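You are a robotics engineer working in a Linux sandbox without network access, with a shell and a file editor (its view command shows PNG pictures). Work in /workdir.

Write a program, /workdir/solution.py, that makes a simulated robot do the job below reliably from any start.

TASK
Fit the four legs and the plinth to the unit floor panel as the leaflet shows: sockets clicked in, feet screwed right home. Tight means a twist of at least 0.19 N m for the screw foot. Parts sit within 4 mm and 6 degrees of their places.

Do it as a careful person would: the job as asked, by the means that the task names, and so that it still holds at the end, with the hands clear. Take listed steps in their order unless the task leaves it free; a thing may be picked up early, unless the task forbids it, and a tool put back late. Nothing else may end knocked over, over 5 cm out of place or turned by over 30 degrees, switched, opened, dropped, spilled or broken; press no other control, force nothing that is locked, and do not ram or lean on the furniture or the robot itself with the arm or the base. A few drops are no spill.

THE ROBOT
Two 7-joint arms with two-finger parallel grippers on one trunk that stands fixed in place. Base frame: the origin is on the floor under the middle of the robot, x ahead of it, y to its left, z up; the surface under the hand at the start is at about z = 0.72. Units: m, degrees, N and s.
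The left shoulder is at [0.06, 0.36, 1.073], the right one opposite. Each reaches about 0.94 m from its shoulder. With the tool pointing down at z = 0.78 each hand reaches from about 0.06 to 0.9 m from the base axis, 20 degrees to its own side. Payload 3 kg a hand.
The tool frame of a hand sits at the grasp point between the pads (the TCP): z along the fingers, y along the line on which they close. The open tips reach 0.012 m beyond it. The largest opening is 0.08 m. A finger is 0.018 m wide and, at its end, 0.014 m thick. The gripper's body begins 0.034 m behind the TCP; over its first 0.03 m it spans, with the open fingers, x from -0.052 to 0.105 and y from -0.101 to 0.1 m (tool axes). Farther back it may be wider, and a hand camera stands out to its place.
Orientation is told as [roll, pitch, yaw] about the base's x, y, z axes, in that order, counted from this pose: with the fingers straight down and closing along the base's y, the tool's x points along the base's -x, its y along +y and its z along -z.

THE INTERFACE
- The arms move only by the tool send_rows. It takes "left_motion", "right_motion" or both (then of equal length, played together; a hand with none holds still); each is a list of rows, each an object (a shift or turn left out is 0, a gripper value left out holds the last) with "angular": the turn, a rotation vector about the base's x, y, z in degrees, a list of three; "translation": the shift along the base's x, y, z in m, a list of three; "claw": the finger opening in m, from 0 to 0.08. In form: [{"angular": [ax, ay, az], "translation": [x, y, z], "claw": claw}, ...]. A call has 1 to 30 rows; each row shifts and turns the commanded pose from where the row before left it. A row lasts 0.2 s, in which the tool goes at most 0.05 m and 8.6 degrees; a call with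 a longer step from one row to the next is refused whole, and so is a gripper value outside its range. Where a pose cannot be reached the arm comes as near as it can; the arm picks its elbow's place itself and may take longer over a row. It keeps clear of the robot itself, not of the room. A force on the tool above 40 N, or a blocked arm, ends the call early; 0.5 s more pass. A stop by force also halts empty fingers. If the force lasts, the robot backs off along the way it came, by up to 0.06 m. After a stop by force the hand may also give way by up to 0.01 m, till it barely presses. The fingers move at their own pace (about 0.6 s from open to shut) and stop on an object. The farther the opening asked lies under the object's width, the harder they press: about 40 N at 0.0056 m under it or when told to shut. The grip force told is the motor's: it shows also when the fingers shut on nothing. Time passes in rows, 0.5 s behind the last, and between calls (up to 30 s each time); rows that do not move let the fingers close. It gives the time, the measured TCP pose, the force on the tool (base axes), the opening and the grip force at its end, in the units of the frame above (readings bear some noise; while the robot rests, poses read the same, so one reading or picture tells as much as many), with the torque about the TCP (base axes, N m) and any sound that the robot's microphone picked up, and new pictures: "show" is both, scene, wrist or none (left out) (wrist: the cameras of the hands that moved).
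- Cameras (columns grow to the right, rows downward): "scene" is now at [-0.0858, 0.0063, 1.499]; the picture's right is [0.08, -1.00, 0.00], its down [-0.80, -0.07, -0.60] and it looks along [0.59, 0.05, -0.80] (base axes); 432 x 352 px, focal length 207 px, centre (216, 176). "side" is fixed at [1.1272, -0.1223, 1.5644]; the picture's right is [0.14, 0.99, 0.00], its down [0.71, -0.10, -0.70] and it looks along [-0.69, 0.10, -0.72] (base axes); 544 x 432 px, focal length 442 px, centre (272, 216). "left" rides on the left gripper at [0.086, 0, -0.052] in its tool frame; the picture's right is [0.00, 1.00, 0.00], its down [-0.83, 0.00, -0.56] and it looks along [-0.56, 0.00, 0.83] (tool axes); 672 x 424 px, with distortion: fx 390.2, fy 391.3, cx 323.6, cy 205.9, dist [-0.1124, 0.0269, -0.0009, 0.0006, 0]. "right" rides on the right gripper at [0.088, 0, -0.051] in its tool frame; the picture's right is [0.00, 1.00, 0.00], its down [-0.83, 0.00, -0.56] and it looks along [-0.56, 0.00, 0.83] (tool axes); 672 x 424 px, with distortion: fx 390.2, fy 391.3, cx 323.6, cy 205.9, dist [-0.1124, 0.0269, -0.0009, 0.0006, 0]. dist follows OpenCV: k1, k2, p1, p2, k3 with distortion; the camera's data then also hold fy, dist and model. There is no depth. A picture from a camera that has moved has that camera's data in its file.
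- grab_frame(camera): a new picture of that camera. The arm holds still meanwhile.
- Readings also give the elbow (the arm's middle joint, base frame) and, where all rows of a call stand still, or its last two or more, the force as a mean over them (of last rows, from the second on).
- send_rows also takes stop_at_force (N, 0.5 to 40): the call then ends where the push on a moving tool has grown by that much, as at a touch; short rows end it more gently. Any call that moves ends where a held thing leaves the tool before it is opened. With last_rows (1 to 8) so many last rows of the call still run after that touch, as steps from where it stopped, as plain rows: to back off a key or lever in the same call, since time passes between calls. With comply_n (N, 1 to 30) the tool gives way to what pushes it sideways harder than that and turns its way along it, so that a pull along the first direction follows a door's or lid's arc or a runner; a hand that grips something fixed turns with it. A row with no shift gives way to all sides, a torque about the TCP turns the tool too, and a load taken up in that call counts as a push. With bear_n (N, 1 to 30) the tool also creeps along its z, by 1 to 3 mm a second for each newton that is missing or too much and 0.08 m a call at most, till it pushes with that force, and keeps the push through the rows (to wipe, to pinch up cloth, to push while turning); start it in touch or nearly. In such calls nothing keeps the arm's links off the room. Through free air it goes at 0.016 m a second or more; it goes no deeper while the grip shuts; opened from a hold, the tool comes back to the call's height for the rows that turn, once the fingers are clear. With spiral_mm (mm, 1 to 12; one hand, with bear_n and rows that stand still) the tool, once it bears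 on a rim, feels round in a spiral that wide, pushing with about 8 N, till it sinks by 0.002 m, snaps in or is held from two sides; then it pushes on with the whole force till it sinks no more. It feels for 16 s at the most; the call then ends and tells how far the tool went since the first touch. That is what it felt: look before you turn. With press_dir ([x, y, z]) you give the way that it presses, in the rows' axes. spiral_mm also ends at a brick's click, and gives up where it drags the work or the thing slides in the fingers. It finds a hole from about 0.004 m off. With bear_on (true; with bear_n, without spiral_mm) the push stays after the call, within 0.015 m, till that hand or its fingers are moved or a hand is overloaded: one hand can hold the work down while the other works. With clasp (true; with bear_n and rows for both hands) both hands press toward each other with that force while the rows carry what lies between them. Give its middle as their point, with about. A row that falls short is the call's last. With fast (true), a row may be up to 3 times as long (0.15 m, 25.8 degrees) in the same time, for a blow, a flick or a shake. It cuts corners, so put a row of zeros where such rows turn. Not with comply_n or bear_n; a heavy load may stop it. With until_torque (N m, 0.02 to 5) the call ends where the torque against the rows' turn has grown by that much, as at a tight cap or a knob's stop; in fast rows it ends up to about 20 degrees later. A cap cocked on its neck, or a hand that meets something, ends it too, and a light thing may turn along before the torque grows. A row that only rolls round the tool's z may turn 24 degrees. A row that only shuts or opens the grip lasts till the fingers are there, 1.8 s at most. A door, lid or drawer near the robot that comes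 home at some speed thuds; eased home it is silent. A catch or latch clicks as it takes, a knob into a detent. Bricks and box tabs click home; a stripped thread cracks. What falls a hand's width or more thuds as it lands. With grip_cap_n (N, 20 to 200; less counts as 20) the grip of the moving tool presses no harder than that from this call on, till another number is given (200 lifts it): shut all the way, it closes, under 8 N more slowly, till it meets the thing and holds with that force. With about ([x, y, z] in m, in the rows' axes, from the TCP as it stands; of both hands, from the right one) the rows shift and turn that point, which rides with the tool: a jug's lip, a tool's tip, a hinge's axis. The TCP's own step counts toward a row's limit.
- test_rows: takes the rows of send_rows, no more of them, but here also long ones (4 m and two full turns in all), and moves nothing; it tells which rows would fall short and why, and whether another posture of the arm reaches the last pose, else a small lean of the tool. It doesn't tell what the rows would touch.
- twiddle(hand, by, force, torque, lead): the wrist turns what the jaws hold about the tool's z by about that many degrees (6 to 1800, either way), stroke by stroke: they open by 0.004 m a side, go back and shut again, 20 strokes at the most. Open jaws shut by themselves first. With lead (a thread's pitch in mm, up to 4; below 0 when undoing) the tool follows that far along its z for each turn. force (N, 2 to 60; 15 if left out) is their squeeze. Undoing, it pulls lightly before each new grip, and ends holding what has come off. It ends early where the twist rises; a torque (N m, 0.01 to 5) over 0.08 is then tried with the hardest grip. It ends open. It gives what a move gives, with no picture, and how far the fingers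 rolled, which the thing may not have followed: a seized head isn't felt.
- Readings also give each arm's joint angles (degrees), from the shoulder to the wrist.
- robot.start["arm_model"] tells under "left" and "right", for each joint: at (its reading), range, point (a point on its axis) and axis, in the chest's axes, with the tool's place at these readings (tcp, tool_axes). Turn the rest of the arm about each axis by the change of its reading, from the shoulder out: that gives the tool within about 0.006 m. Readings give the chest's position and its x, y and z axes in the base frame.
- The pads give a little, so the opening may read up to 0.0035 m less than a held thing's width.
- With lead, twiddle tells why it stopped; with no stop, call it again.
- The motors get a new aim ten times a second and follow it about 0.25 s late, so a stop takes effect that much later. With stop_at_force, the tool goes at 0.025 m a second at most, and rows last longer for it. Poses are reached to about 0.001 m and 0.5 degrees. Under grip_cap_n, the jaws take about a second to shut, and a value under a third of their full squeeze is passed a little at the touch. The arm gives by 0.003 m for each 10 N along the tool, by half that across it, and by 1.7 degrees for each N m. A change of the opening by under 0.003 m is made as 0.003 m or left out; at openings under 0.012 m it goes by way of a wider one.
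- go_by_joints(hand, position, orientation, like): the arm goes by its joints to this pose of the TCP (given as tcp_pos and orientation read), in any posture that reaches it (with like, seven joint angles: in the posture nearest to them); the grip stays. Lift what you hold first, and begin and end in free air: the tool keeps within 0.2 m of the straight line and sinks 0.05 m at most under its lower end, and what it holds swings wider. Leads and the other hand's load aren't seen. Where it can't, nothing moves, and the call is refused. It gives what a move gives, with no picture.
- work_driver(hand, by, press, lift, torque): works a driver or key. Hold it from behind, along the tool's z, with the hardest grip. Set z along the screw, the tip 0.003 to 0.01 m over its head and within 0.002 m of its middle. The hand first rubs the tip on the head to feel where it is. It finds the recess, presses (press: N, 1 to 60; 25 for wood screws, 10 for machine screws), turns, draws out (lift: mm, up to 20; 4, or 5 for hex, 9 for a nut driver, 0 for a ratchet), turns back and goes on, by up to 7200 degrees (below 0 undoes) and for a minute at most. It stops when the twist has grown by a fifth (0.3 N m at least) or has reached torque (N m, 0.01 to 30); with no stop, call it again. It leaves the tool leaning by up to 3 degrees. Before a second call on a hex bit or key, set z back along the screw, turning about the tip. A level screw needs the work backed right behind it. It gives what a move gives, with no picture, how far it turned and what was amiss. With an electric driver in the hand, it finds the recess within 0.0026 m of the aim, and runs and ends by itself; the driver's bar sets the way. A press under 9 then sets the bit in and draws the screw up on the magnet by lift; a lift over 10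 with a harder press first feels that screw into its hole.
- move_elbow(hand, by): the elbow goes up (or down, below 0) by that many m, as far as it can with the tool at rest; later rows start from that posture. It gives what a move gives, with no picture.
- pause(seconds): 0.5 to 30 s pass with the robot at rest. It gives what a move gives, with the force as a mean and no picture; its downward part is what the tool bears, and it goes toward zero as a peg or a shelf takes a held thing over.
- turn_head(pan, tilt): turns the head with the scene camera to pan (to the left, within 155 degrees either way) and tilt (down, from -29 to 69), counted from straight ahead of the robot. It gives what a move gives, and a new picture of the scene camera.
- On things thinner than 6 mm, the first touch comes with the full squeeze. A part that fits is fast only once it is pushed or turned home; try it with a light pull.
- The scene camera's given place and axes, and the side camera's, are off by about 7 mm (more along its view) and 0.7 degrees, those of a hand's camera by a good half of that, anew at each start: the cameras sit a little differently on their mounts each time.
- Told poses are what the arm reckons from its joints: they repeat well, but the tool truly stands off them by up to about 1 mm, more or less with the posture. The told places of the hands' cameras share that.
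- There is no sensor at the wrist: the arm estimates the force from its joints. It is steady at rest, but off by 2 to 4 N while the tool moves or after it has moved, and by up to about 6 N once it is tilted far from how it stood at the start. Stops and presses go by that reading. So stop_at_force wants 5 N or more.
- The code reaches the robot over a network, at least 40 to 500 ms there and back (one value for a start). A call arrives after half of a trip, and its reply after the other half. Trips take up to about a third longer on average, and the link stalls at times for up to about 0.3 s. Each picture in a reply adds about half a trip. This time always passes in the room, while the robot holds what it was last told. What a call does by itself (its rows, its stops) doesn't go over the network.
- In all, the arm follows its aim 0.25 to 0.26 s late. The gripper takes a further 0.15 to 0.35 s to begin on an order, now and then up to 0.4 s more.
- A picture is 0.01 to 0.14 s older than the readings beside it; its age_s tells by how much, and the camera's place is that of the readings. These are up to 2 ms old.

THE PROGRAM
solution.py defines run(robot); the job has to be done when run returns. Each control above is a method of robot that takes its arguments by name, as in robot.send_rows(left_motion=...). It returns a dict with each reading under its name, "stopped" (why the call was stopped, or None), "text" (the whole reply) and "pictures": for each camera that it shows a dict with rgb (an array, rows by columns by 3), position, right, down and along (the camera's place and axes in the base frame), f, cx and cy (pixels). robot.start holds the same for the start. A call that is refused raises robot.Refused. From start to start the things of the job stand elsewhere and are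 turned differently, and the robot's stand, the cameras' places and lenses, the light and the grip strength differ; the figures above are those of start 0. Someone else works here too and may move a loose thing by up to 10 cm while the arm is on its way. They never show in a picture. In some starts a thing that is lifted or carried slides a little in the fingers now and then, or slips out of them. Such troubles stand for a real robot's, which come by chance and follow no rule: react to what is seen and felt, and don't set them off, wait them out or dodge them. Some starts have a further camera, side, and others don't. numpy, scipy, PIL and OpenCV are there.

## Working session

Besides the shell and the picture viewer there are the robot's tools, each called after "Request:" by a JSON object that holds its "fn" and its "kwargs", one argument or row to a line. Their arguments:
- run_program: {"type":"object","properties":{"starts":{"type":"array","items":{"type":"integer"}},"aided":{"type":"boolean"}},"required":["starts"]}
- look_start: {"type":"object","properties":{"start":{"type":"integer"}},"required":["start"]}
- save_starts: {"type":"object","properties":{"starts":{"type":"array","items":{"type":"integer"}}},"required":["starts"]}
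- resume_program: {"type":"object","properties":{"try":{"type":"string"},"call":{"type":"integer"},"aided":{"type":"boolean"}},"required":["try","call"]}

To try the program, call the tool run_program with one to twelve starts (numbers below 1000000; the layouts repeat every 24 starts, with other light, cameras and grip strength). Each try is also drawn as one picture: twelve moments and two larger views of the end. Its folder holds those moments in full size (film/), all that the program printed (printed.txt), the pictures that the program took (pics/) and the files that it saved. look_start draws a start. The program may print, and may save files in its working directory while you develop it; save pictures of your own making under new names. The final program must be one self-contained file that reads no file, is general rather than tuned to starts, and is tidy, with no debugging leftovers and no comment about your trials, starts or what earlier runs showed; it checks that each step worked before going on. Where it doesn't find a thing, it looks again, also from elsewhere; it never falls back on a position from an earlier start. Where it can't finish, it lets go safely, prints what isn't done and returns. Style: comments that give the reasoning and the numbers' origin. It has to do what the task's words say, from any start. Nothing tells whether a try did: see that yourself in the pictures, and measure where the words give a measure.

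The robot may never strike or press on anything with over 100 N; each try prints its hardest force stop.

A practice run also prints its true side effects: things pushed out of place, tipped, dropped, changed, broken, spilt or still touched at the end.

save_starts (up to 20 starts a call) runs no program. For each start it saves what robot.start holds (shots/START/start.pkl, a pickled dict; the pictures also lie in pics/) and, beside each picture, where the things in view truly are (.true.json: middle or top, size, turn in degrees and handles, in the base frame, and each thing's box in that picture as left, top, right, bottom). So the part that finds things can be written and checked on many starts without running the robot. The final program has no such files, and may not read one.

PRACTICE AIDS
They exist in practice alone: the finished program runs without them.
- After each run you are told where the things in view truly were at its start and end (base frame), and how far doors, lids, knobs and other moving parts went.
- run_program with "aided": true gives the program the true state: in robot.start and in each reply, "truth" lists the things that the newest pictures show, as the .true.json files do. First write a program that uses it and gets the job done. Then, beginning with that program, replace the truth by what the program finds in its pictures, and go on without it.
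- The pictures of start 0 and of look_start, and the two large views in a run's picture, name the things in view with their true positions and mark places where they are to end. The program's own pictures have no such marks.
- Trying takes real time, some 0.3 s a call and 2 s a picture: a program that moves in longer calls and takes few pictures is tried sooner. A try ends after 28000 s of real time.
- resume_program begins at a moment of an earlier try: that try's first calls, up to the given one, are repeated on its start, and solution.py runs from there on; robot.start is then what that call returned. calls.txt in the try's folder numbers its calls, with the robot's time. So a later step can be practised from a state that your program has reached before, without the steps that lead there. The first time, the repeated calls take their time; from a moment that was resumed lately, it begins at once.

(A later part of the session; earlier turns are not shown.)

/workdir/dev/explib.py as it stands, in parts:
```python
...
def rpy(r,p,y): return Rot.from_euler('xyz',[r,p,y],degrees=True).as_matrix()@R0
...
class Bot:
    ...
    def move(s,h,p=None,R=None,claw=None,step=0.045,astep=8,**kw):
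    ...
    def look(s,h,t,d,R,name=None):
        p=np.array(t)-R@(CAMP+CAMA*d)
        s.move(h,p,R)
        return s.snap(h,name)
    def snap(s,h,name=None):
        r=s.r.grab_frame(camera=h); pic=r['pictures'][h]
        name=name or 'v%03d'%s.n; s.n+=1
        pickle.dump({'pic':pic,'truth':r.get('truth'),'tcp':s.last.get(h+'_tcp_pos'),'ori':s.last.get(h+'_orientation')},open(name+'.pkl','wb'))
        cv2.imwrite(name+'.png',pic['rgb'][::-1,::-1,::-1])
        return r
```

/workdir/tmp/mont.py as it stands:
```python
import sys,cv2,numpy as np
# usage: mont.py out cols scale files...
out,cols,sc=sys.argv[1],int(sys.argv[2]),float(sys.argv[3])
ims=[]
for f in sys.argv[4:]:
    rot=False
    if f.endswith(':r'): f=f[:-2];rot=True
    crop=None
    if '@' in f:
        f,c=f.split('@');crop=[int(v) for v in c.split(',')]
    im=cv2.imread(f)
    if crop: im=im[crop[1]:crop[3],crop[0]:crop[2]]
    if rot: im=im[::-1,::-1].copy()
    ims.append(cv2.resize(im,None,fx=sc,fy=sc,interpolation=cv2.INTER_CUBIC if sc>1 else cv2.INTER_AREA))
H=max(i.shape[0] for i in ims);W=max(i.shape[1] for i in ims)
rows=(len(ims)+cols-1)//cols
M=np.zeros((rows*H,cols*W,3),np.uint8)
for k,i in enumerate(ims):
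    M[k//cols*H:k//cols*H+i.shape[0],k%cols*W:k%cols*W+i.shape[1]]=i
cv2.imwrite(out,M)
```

Request:
{"fn": "run_program", "kwargs": {
  "starts": [2,5,6,7],
  "aided": true
}}

```text
start 2: the program ran to its end; ended at 68 s after 45 calls; force stops 0; side effects: none; picture: runs/006_start2/film.png
truly, at the start (base frame, m): leg tube middle [0.492, -0.172, 0.791], turned 79.0 degrees; leg tube middle [0.608, -0.198, 0.791], turned -90.0 degrees; leg tube middle [0.683, -0.198, 0.791], turned -90.0 degrees; leg tube middle [0.871, -0.159, 0.734], turned 2.0 degrees; plinth clip middle [0.808, 0.482, 0.742], turned 153.0 degrees; plinth clip middle [0.773, 0.364, 0.745], turned -67.0 degrees; plinth board middle [0.638, -0.351, 0.804], turned -90.0 degrees; leg socket middle [0.528, 0.477, 0.757], turned -90.0 degrees; screw foot middle [0.508, -0.275, 0.762], turned -90.0 degrees; leg socket middle [0.528, 0.382, 0.757], turned -90.0 degrees; screw foot middle [0.59, -0.275, 0.762], turned -90.0 degrees; leg socket middle [0.638, 0.477, 0.757], turned -90.0 degrees; screw foot middle [0.672, -0.275, 0.762], turned -90.0 degrees; leg socket middle [0.638, 0.382, 0.757], turned -90.0 degrees; screw foot middle [0.763, -0.226, 0.758], turned 146.0 degrees; unit floor panel middle [0.623, 0.087, 0.744], turned -90.0 degrees
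truly, at the end (base frame, m): leg tube middle [0.492, -0.172, 0.791], turned 79.0 degrees; leg tube middle [0.608, -0.198, 0.791], turned -90.0 degrees; leg tube middle [0.683, -0.198, 0.791], turned -90.0 degrees; leg tube middle [0.871, -0.159, 0.734], turned 2.0 degrees; plinth clip middle [0.808, 0.482, 0.742], turned 153.0 degrees; plinth clip middle [0.773, 0.364, 0.745], turned -67.0 degrees; plinth board middle [0.638, -0.351, 0.804], turned -90.0 degrees; leg socket middle [0.528, 0.477, 0.757], turned -90.0 degrees; screw foot middle [0.508, -0.275, 0.762], turned -90.0 degrees; leg socket middle [0.528, 0.382, 0.757], turned -90.0 degrees; screw foot middle [0.59, -0.275, 0.762], turned -90.0 degrees; leg socket middle [0.638, 0.477, 0.757], turned -90.0 degrees; screw foot middle [0.672, -0.275, 0.762], turned -90.0 degrees; leg socket middle [0.638, 0.382, 0.757], turned -90.0 degrees; screw foot middle [0.763, -0.226, 0.758], turned 146.0 degrees
truly, parts that move: vice handle turns from 0 (shut) to 5040 (open) degrees: 1440 at the start, 1440 to 1440 on the way, 1440 at the end
44.517228841781616

start 5: the program ran to its end; ended at 65 s after 45 calls; force stops 0; side effects: none; picture: runs/006_start5/film.png
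truly, at the start (base frame, m): leg tube middle [0.482, -0.18, 0.791], turned 97.0 degrees; leg tube middle [0.608, -0.198, 0.791], turned -90.0 degrees; leg tube middle [0.683, -0.198, 0.791], turned -90.0 degrees; leg tube middle [0.758, -0.198, 0.791], turned -90.0 degrees; plinth clip middle [0.76, 0.507, 0.745], turned -135.0 degrees; plinth clip middle [0.763, 0.371, 0.745], turned 176.0 degrees; plinth board middle [0.638, -0.352, 0.804], turned -90.0 degrees; leg socket middle [0.463, 0.514, 0.749], turned -67.0 degrees; screw foot middle [0.485, -0.237, 0.76], turned -1.0 degrees; leg socket middle [0.528, 0.382, 0.757], turned -90.0 degrees; screw foot middle [0.59, -0.275, 0.762], turned -90.0 degrees; leg socket middle [0.606, 0.574, 0.745], turned -104.0 degrees; screw foot middle [0.672, -0.275, 0.762], turned -90.0 degrees; leg socket middle [0.638, 0.382, 0.757], turned -90.0 degrees; screw foot middle [0.754, -0.275, 0.762], turned -90.0 degrees; unit floor panel middle [0.623, 0.087, 0.744], turned -90.0 degrees
truly, at the end (base frame, m): leg tube middle [0.482, -0.18, 0.791], turned 97.0 degrees; leg tube middle [0.608, -0.198, 0.791], turned -90.0 degrees; leg tube middle [0.683, -0.198, 0.791], turned -90.0 degrees; leg tube middle [0.758, -0.198, 0.791], turned -90.0 degrees; plinth clip middle [0.76, 0.507, 0.745], turned -135.0 degrees; plinth clip middle [0.763, 0.371, 0.745], turned 176.0 degrees; plinth board middle [0.638, -0.352, 0.804], turned -90.0 degrees; leg socket middle [0.463, 0.514, 0.749], turned -67.0 degrees; screw foot middle [0.485, -0.237, 0.76], turned -1.0 degrees; leg socket middle [0.528, 0.382, 0.757], turned -90.0 degrees; screw foot middle [0.59, -0.275, 0.762], turned -90.0 degrees; leg socket middle [0.606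, 0.574, 0.745], turned -104.0 degrees; screw foot middle [0.672, -0.275, 0.762], turned -90.0 degrees; leg socket middle [0.638, 0.382, 0.757], turned -90.0 degrees; screw foot middle [0.754, -0.275, 0.762], turned -90.0 degrees
truly, parts that move: vice handle turns from 0 (shut) to 5040 (open) degrees: 1440 at the start, 1440 to 1440 on the way, 1440 at the end
42.68893766403198

start 6: the program ran to its end; ended at 58 s after 45 calls; force stops 0; side effects: none; picture: runs/006_start6/film.png
truly, at the start (base frame, m): leg tube middle [0.633, -0.148, 0.791], turned -90.0 degrees; leg tube middle [0.708, -0.148, 0.791], turned -90.0 degrees; leg tube middle [0.783, -0.148, 0.791], turned -90.0 degrees; leg tube middle [0.858, -0.148, 0.791], turned -90.0 degrees; plinth clip middle [0.817, 0.571, 0.745], turned 18.0 degrees; plinth clip middle [0.84, 0.422, 0.745], turned -26.0 degrees; plinth board middle [0.738, -0.302, 0.804], turned -90.0 degrees; leg socket middle [0.628, 0.527, 0.757], turned -90.0 degrees; screw foot middle [0.608, -0.225, 0.762], turned -90.0 degrees; leg socket middle [0.628, 0.432, 0.757], turned -90.0 degrees; screw foot middle [0.562, -0.148, 0.76], turned -68.0 degrees; leg socket middle [0.727, 0.609, 0.74], turned 92.0 degrees; screw foot middle [0.772, -0.225, 0.762], turned -90.0 degrees; leg socket middle [0.738, 0.432, 0.757], turned -90.0 degrees; screw foot middle [0.89, -0.226, 0.761], turned -6.0 degrees; unit floor panel middle [0.723, 0.137, 0.744], turned -90.0 degrees
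truly, at the end (base frame, m): leg tube middle [0.633, -0.148, 0.791], turned -90.0 degrees; leg tube middle [0.708, -0.148, 0.791], turned -90.0 degrees; leg tube middle [0.783, -0.148, 0.791], turned -90.0 degrees; leg tube middle [0.858, -0.148, 0.791], turned -90.0 degrees; plinth clip middle [0.817, 0.571, 0.745], turned 18.0 degrees; plinth clip middle [0.84, 0.422, 0.745], turned -26.0 degrees; plinth board middle [0.738, -0.302, 0.804], turned -90.0 degrees; leg socket middle [0.628, 0.527, 0.757], turned -90.0 degrees; screw foot middle [0.608, -0.225, 0.762], turned -90.0 degrees; leg socket middle [0.628, 0.432, 0.757], turned -90.0 degrees; screw foot middle [0.562, -0.148, 0.76], turned -68.0 degrees; leg socket middle [0.727, 0.609, 0.74], turned 92.0 degrees; screw foot middle [0.772, -0.225, 0.762], turned -90.0 degrees; leg socket middle [0.738, 0.432, 0.757], turned -90.0 degrees; screw foot middle [0.89, -0.226, 0.761], turned -6.0 degrees
off [-0.0843 -0.0005  0.0086]
off [-0.0146 -0.0205  0.005 ]
off [ 0.0098  0.0071 -0.0172]
off [-0.0071  0.077  -0.0094]
off [ 0.0106 -0.0547 -0.0727]
off [-0.0831 -0.      0.0076]
40.504295110702515

start 7: the program ran to its end; ended at 64 s after 45 calls; force stops 0; side effects: none; picture: runs/006_start7/film.png
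truly, at the start (base frame, m): leg tube middle [0.433, -0.098, 0.791], turned -90.0 degrees; leg tube middle [0.508, -0.098, 0.791], turned -90.0 degrees; leg tube middle [0.376, -0.088, 0.791], turned 117.0 degrees; leg tube middle [0.79, -0.047, 0.734], turned 100.0 degrees; plinth clip middle [0.675, 0.575, 0.745], turned 136.0 degrees; plinth clip middle [0.679, 0.499, 0.745], turned -85.0 degrees; plinth board middle [0.538, -0.252, 0.804], turned -90.0 degrees; leg socket middle [0.39, 0.675, 0.745], turned 104.0 degrees; screw foot middle [0.408, -0.175, 0.762], turned -90.0 degrees; leg socket middle [0.428, 0.482, 0.757], turned -90.0 degrees; screw foot middle [0.49, -0.175, 0.762], turned -90.0 degrees; leg socket middle [0.538, 0.577, 0.757], turned -90.0 degrees; screw foot middle [0.582, -0.096, 0.76], turned 157.0 degrees; leg socket middle [0.538, 0.482, 0.757], turned -90.0 degrees; screw foot middle [0.654, -0.175, 0.762], turned -90.0 degrees; unit floor panel middle [0.523, 0.187, 0.744], turned -90.0 degrees
truly, at the end (base frame, m): leg tube middle [0.433, -0.098, 0.791], turned -90.0 degrees; leg tube middle [0.508, -0.098, 0.791], turned -90.0 degrees; leg tube middle [0.376, -0.088, 0.791], turned 117.0 degrees; leg tube middle [0.79, -0.047, 0.734], turned 100.0 degrees; plinth clip middle [0.675, 0.575, 0.745], turned 136.0 degrees; plinth clip middle [0.679, 0.499, 0.745], turned -85.0 degrees; plinth board middle [0.538, -0.252, 0.804], turned -90.0 degrees; leg socket middle [0.39, 0.675, 0.745], turned 104.0 degrees; screw foot middle [0.408, -0.175, 0.762], turned -90.0 degrees; leg socket middle [0.428, 0.482, 0.757], turned -90.0 degrees; screw foot middle [0.49, -0.175, 0.762], turned -90.0 degrees; leg socket middle [0.538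, 0.577, 0.757], turned -90.0 degrees; screw foot middle [0.582, -0.096, 0.76], turned 157.0 degrees; leg socket middle [0.538, 0.482, 0.757], turned -90.0 degrees; screw foot middle [0.654, -0.175, 0.762], turned -90.0 degrees
truly, parts that move: vice handle turns from 0 (shut) to 5040 (open) degrees: 1440 at the start, 1440 to 1440 on the way, 1440 at the end
42.32504367828369
```

```bash
cd /workdir; L=""; for s in 2 5 7; do D=runs/006_start$s; L="$L $D/sur_left0.png $D/sur_left2.png $D/sur_right0.png $D/sur_right2.png"; done; python3 tmp/mont.py tmp/a.png 4 0.72 $L
```

```text
(no output)
```

View /workdir/tmp/a.png

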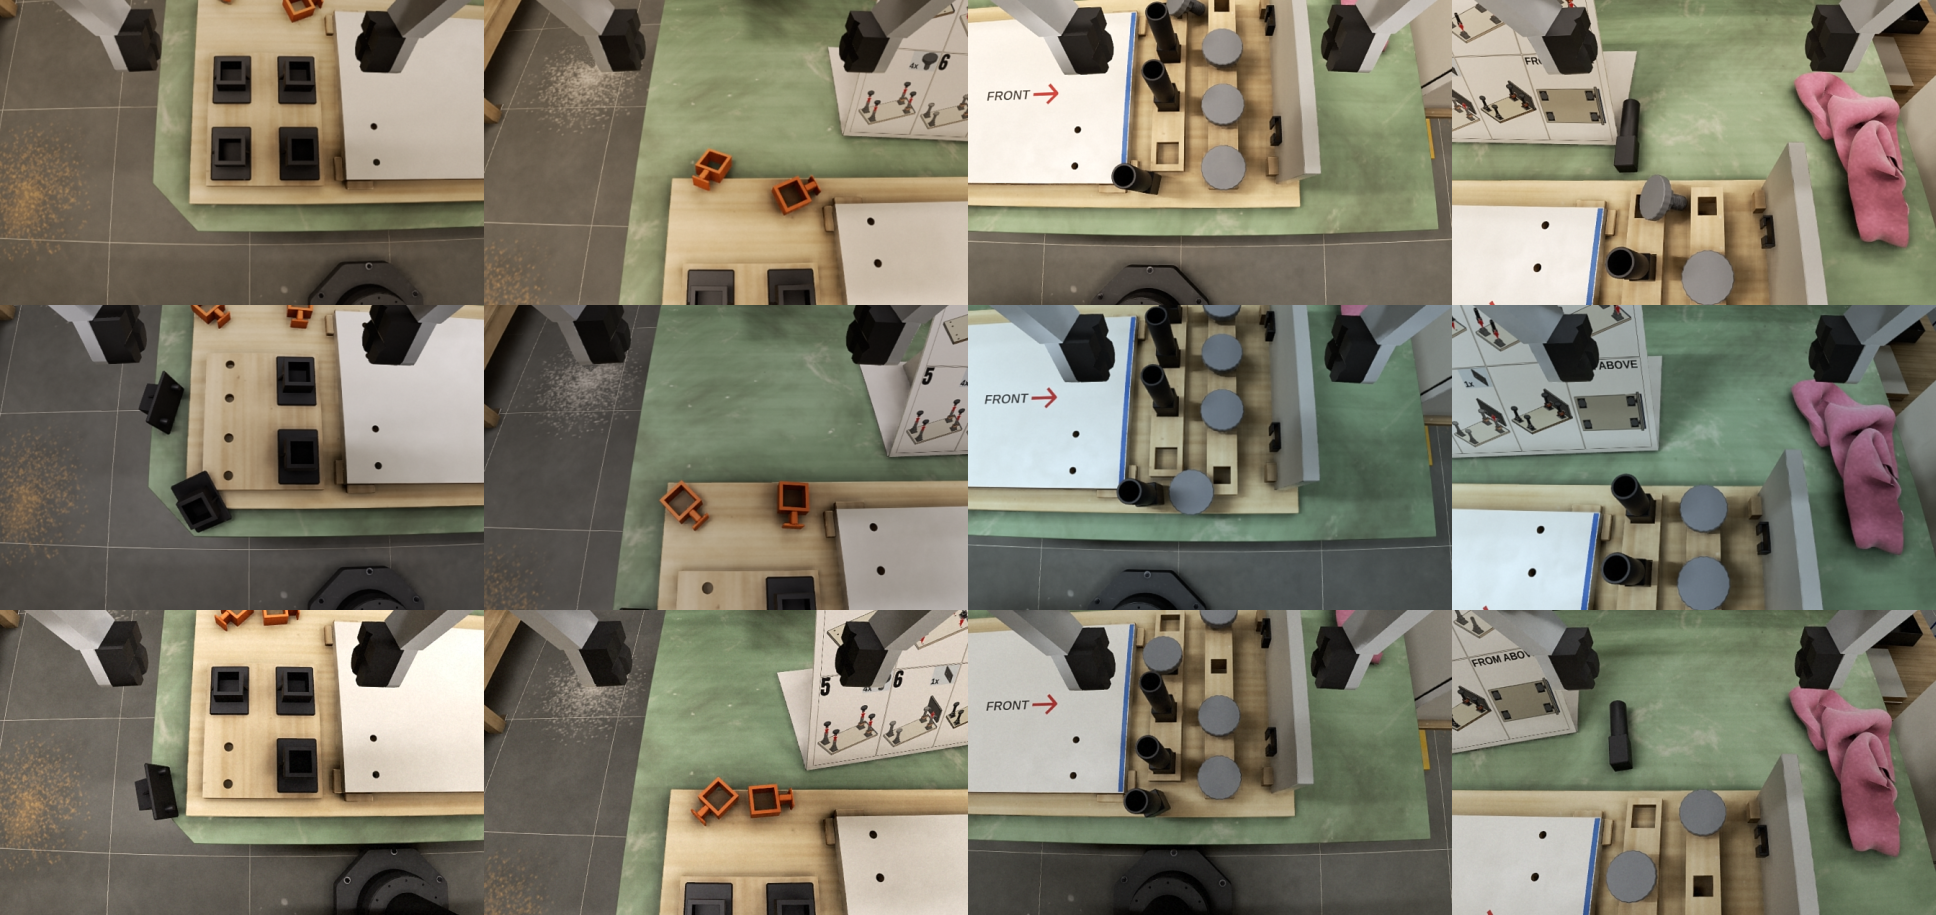

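```bash
cd /workdir; cat > tmp/cal0.py <<'E'
import pickle,glob,sys,cv2,numpy as np
from scipy.spatial.transform import Rotation as Rot
from scipy.optimize import least_squares
np.set_printoptions(precision=4,suppress=True,linewidth=160)
def cam(pic):
    R=np.array([pic['right'],pic['down'],pic['along']]).T
    u,_,vt=np.linalg.svd(R); return u@vt,np.array(pic['position'])
def proj(pic,X,corr=np.zeros(6)):
    R,p=cam(pic); p=p+R@corr[:3]; R=R@Rot.from_rotvec(corr[3:]).as_matrix()
    c=(X-p)@R; x=c[:,0]/c[:,2]; y=c[:,1]/c[:,2]; k1,k2,p1,p2,k3=pic['dist']; r2=x*x+y*y; g=1+k1*r2+k2*r2*r2
    return np.c_[pic['f']*(x*g+2*p1*x*y+p2*(r2+2*x*x))+pic['cx'],pic['fy']*(y*g+p1*(r2+2*y*y)+2*p2*x*y)+pic['cy']]
def holes(pic):
    g=pic['rgb'][...,2].astype(np.float32)
    bg=cv2.morphologyEx(cv2.GaussianBlur(g,(0,0),1),cv2.MORPH_CLOSE,np.ones((31,31),np.uint8))
    d=1-g/np.maximum(bg,1)
    n,lab,st,ce=cv2.connectedComponentsWithStats(((d>0.3)&(bg>110)).astype(np.uint8))
    out=[]
    for i in range(1,n):
        x,y,w,h,a=st[i]
        if a<25 or a>600 or a<0.6*w*h or max(w,h)>2*min(w,h) or x<3 or y<3 or x+w>669 or y+h>421: continue
        m=cv2.dilate((lab==i).astype(np.uint8),np.ones((5,5),np.uint8))>0
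        wt=np.clip((d-0.15)/0.3,0,1)*m; ys,xs=np.nonzero(m); ww=wt[ys,xs]
        out.append([(xs*ww).sum()/ww.sum(),(ys*ww).sum()/ww.sum(),ww.sum()])
    return np.array(out)
def layout(q):
    a,b,yf,yr=q
    return np.array([[sx*x,y,0] for y in(yf,yr) for sx in(-1,1) for x in(a,b)])
if __name__=='__main__':
  for s in (2,5,6,7):
    D=f'runs/006_start{s}'; obs=[]
    tr=pickle.load(open(D+'/scene.pkl','rb'))['truth']; P=np.array([t for t in tr if 'panel' in t['name']][0]['centre'])+[0,0,0.009]
    q0=np.array([0.062,0.108,-0.168,0.19])
    for hi,h in enumerate(('left','right')):
        for f in sorted(glob.glob(D+f'/cal_{h}*.pkl')):
            pic=pickle.load(open(f,'rb'))['pic']; H=holes(pic); U=proj(pic,layout(q0)+P)
            for k,u in enumerate(U):
                if not len(H): continue
                d=np.linalg.norm(H[:,:2]-u,axis=1)
                if d.min()<22: obs.append((hi,pic,k,H[d.argmin()],f[-10:]))
    def res(v):
        X=layout(v[:4])@Rot.from_rotvec([0,0,v[7]]).as_matrix().T+P+v[4:7]
        r=[proj(pic,X[k:k+1],v[8+6*hi:14+6*hi])[0]-u[:2] for hi,pic,k,u,_ in obs]
        return np.r_[np.concatenate(r),(v[2]+v[3]-0.022)*0,v[8:11]/0.01,v[14:17]/0.01,v[11:14]/0.02,v[17:20]/0.02,v[5]/0.01]
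    r=least_squares(res,np.r_[q0,np.zeros(16)],loss='soft_l1',f_scale=0.5,x_scale=0.001)
    v=r.x; e=r.fun[:2*len(obs)].reshape(-1,2)
    print(s,len(obs),'layout',v[:4]*1000,'dP',v[4:7]*1000,np.degrees(v[7]).round(2),'rms',np.sqrt((e**2).mean()).round(2))
    for hi in(0,1): print('  cam',v[8+6*hi:11+6*hi]*1000,np.degrees(v[11+6*hi:14+6*hi]))
    if s==2:
        for nm in sorted(set(o[4] for o in obs)): 
            ee=e[[o[4]==nm for o in obs]]; print(nm,len(ee),ee.mean(0).round(2),ee.std(0).round(2))
    dia=[2*np.sqrt(u[2]/np.pi/abs((lambda w:w[2]/np.linalg.norm(w))(layout(v[:4])[k]+P-pic['position'])))*np.linalg.norm(layout(v[:4])[k]+P-pic['position'])/pic['f'] for hi,pic,k,u,_ in obs]; print('  dia',np.median(dia))
E
python3 tmp/cal0.py
```

```text
Traceback (most recent call last):
  File "/workdir/tmp/cal0.py", line 31, in <module>
    tr=pickle.load(open(D+'/scene.pkl','rb'))['truth']; P=np.array([t for t in tr if 'panel' in t['name']][0]['centre'])+[0,0,0.009]
                                                                   ~~~~~~~~~~~~~~~~~~~~~~~~~~~~~~~~~~~~~~~^^^
IndexError: list index out of range
```

```bash
cd /workdir; cat > tmp/truth.py <<'E'
import json,glob,numpy as np
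def truth(s):
    th={}
    for f in glob.glob(f'/workdir/shots/{s%24}/pics/*.true.json'):
        for t in json.load(open(f))['things']: th[(t['name'],tuple(t['centre']))]=t
    return list(th.values())
def panel(s):
    T=truth(s); p=[t for t in T if 'panel' in t['name']]
    if p: return np.array(p[0]['centre'])+[0,0,0.009]
    P=np.array([t for t in T if t['name']=='plinth board'][0]['centre'])+[-0.015,0.4385,0]; P[2]=0.753; return P
E
sed -i "s/^    tr=pickle.load.*/    import truth; P=truth.panel(s)/" tmp/cal0.py; python3 tmp/cal0.py
```

```text
2 65 layout [  56.0317  108.0729 -155.1614  185.4346] dP [-0.2592 -0.     -0.0708] -0.09 rms 0.21
  cam [ 4.8427 -2.3333 -8.5439] [-0.1091 -0.412  -0.0385]
  cam [-0.9556  0.0241  0.3984] [0.0347 0.4491 0.422 ]
_left0.pkl 5 [-0.05 -0.07] [0.04 0.17]
_left1.pkl 6 [0.11 0.4 ] [0.1  0.08]
_left2.pkl 4 [0.01 0.2 ] [0.06 0.07]
_left3.pkl 3 [-0.15 -0.14] [0.15 0.11]
_left4.pkl 4 [-0.01 -0.2 ] [0.05 0.07]
_left5.pkl 4 [ 0.29 -0.2 ] [0.06 0.06]
_left6.pkl 8 [-0.13 -0.05] [0.07 0.04]
right0.pkl 4 [0.16 0.01] [0.03 0.11]
right1.pkl 6 [-0.09 -0.14] [0.07 0.12]
right2.pkl 4 [-0.02 -0.05] [0.09 0.1 ]
right3.pkl 1 [-0.16  0.26] [0. 0.]
right4.pkl 4 [ 0.12 -0.04] [0.1  0.08]
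right5.pkl 8 [-0.25  0.07] [0.22 0.1 ]
right6.pkl 4 [0.54 0.08] [0.07 0.09]
  dia 0.010842527643979836
5 68 layout [  56.0126  107.997  -155.3216  185.0041] dP [-0.3226 -0.     -0.0741] -0.07 rms 0.2
  cam [ 2.5312 -3.4949  3.7185] [-0.0447 -0.265  -0.0685]
  cam [1.3003 2.1891 1.0445] [ 0.0841 -0.2776 -0.0364]
  dia 0.01112421156906814
6 47 layout [  55.886   107.8235 -155.335   184.3411] dP [ 0.03 -0.    0.34] -0.04 rms 0.22
  cam [0.0366 1.6715 0.5163] [-0.0208 -0.0439  0.0421]
  cam [ 2.7888 -1.6332 11.0691] [ 0.2474 -0.5625  0.0146]
  dia 0.011122043419294765
7 52 layout [  55.6945  107.4164 -154.1722  184.2885] dP [-0.2744  0.     -0.7459] -0.06 rms 0.31
  cam [-1.195   0.4308 -0.8732] [-0.1731  0.3619 -0.2007]
  cam [-2.1482  0.412  -3.362 ] [-0.073  -0.0568  0.351 ]
  dia 0.011038880325202272
```

```bash
cd /workdir
cat dev/explib.py > solution.py; cat >> solution.py <<'E'
def run(robot):
    b=Bot(robot)
    P=np.array([0.473,0.037,0.753])
    b.move('right',[0.35,-0.5,1.1]); b.move('left',[0.35,0.55,1.1])
    for h,sg in(('left',1),('right',-1)):
        T=P+[0.0,sg*0.13,0]
        for i,(r_,p_,y_,d) in enumerate([(0,25,0,0.3),(0,-5,0,0.3),(0,10,-60*sg,0.26),(0,30,-100*sg,0.24),(0,10,50*sg,0.26),(20,20,0,0.26),(-20,20,0,0.33)]):
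            b.look(h,T,d,rpy(r_,p_,y_),'cal_%s%d'%(h,i))
        if h=='left':
            S=[0.488,0.427,0.762]
            for i,(p_,y_,d) in enumerate([(34,0,.16),(0,0,.16),(-25,0,.2),(-10,45,.17),(-15,90,.18)]): b.look(h,S,d,rpy(0,p_,y_),'sock%d'%i)
            S=[0.327,0.504,0.749]
            for i,(p_,y_,d) in enumerate([(0,90,.16),(-20,110,.18),(0,30,.16),(-10,-45,.17)]): b.look(h,S,d,rpy(0,p_,y_),'tsock%d'%i)
            b.move('left',[0.5,0.35,0.95],rpy(0,0,0))
            S=[0.632,0.304,0.745]
            for i,(p_,y_,d) in enumerate([(34,0,.16),(0,0,.15),(-25,0,.18),(-20,-75,.17),(-10,60,.17)]): b.look(h,S,d,rpy(0,p_,y_),'clip%d'%i)
            b.move('left',[0.5,0.35,0.95],rpy(0,0,0))
            for i,(x,y) in enumerate([(0.35,0.4),(0.6,0.4),(0.7,0.1),(0.7,-0.1)]): b.look(h,[x,y,0.735],0.33,rpy(0,15,0),'jig%d'%i)
        else:
            S=[0.341,-0.226,0.791]
            for i,(p_,y_,d) in enumerate([(-15,0,.22),(20,0,.22),(-15,-60,.22),(-20,-100,.23)]): b.look(h,S,d,rpy(0,p_,y_),'tube%d'%i)
            b.move('right',[0.5,-0.3,1.0],rpy(0,0,0))
            S=[0.666,-0.314,0.738]
            for i,(p_,y_,d) in enumerate([(34,0,.22),(5,0,.22),(10,-60,.22),(20,-110,.22)]): b.look(h,S,d,rpy(0,p_,y_),'foot%d'%i)
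            b.move('right',[0.5,-0.3,1.05],rpy(0,0,-90))
            for i,(x,p_,y_,d) in enumerate([(.57,0,-90,.23),(.40,0,-90,.23),(.40,-25,-90,.27),(.57,30,-90,.22),(.40,20,-45,.22),(.40,30,0,.22)]): b.look(h,[x,-0.39,0.78],d,rpy(0,p_,y_),'plinth%d'%i)
            for i,(x,y) in enumerate([(0.38,-0.3),(0.6,-0.3),(0.5,-0.45)]): b.look(h,[x,y,0.735],0.33,rpy(0,15,0),'jig%d'%(i+4))
        b.move(h,[0.35,0.55*sg,1.1],rpy(0,0,0))
    b.move('right',[0.5,-0.2,1.05],rpy(0,0,0))
    b.move('left',[0.5,0.3,1.15],rpy(0,0,-90))
    b.look('left',[0.5,-0.2,1.13],0.42,rpy(0,-50,-90),'grip0')
    b.move('right',R=rpy(0,0,90)); b.snap('left','grip1')
    b.move('right',R=rpy(0,0,0)); b.move('right',R=rpy(0,0,-90),claw=0.03); b.snap('left','grip2')
    print(b.last['text'])
E
```

```text
(no output)
```

Request:
{"fn": "run_program", "kwargs": {
  "starts": [0]
}}

```text
start 0: the program ran to its end; ended at 158 s after 115 calls; force stops 0; side effects: none; picture: runs/007_start0/film.png
truly, at the start (base frame, m): leg tube middle [0.341, -0.226, 0.791], turned 156.0 degrees; leg tube middle [0.458, -0.248, 0.791], turned -90.0 degrees; leg tube middle [0.533, -0.248, 0.791], turned -90.0 degrees; leg tube middle [0.608, -0.248, 0.791], turned -90.0 degrees; plinth clip middle [0.633, 0.425, 0.745], turned 141.0 degrees; plinth clip middle [0.632, 0.304, 0.745], turned -172.0 degrees; plinth board middle [0.488, -0.401, 0.804], turned -90.0 degrees; leg socket middle [0.327, 0.504, 0.749], turned 123.0 degrees; screw foot middle [0.358, -0.325, 0.762], turned -90.0 degrees; leg socket middle [0.378, 0.332, 0.757], turned -90.0 degrees; screw foot middle [0.44, -0.325, 0.762], turned -90.0 degrees; leg socket middle [0.488, 0.427, 0.757], turned -90.0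 degrees; screw foot middle [0.522, -0.325, 0.762], turned -90.0 degrees; leg socket middle [0.488, 0.332, 0.757], turned -90.0 degrees; screw foot middle [0.666, -0.314, 0.738], turned 0.0 degrees; unit floor panel middle [0.473, 0.037, 0.744], turned -90.0 degrees
truly, at the end (base frame, m): leg tube middle [0.341, -0.226, 0.791], turned 156.0 degrees; leg tube middle [0.458, -0.248, 0.791], turned -90.0 degrees; leg tube middle [0.533, -0.248, 0.791], turned -90.0 degrees; leg tube middle [0.608, -0.248, 0.791], turned -90.0 degrees; plinth clip middle [0.633, 0.425, 0.745], turned 141.0 degrees; plinth clip middle [0.632, 0.304, 0.745], turned -172.0 degrees; plinth board middle [0.488, -0.401, 0.804], turned -90.0 degrees; leg socket middle [0.327, 0.504, 0.749], turned 123.0 degrees; screw foot middle [0.358, -0.325, 0.762], turned -90.0 degrees; leg socket middle [0.378, 0.332, 0.757], turned -90.0 degrees; screw foot middle [0.44, -0.325, 0.762], turned -90.0 degrees; leg socket middle [0.488, 0.427, 0.757], turned -90.0 degrees; screw foot middle [0.522, -0.325, 0.762], turned -90.0 degrees; leg socket middle [0.488, 0.332, 0.757], turned -90.0 degrees; screw foot middle [0.666, -0.314, 0.738], turned 0.0 degrees; unit floor panel middle [0.473, 0.037, 0.744], turned -90.0 degrees
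truly, parts that move: vice handle turns from 0 (shut) to 5040 (open) degrees: 1440 at the start, 1440 to 1440 on the way, 1440 at the end
off [-0.0065  0.0067 -0.0018]
off [-0.0884  0.0788 -0.0519]
off [-0.2596  0.1232  0.0839]
off [-0.1842  0.1031  0.0682]
off [0.0007 0.1337 0.0012]
off [0.0209 0.0252 0.0094]
t: 158.2
left_tcp_pos: [0.501, 0.1236, 1.2052]
left_orientation: [0.0, -49.6, -90.1]
left_ft_force: [-0.5, -1.6, -0.4]
left_torque: [0.12, 0.13, -0.22]
left_grip_width: 0.08
left_grip_force: 0.0
left_joint angles: [110.5, -83.9, -63.2, 129.6, -45.7, 61.2, -28.0]
left_elbow: [0.2371, 0.6249, 1.144]
right_tcp_pos: [0.5018, -0.1999, 1.049]
right_orientation: [-0.2, -0.1, -90.0]
right_ft_force: [0.9, 0.1, -1.7]
right_torque: [-0.08, 0.08, -0.01]
right_grip_width: 0.0301
right_grip_force: 0.1
right_joint angles: [108.5, 68.3, -109.4, 129.6, 61.0, 90.3, 65.0]
right_elbow: [0.0441, -0.0672, 1.2163]
right joints allow a turn about the tool's z of: [60.0, -310.0]
chest position: [0.0001, 0.0001, 1.073]
chest axes: [[1.0, 0.0, 0.0], [0.0, 1.0, 0.0], [0.0, 0.0, 1.0]]
head pan, tilt: [4.7, 53.5]
```

```bash
cd /workdir; D=runs/007_start0; C=@150,0,540,424; python3 tmp/mont.py tmp/a.png 3 1.5 $D/grip0.png$C $D/grip1.png$C $D/grip2.png$C
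```

```text
(no output)
```

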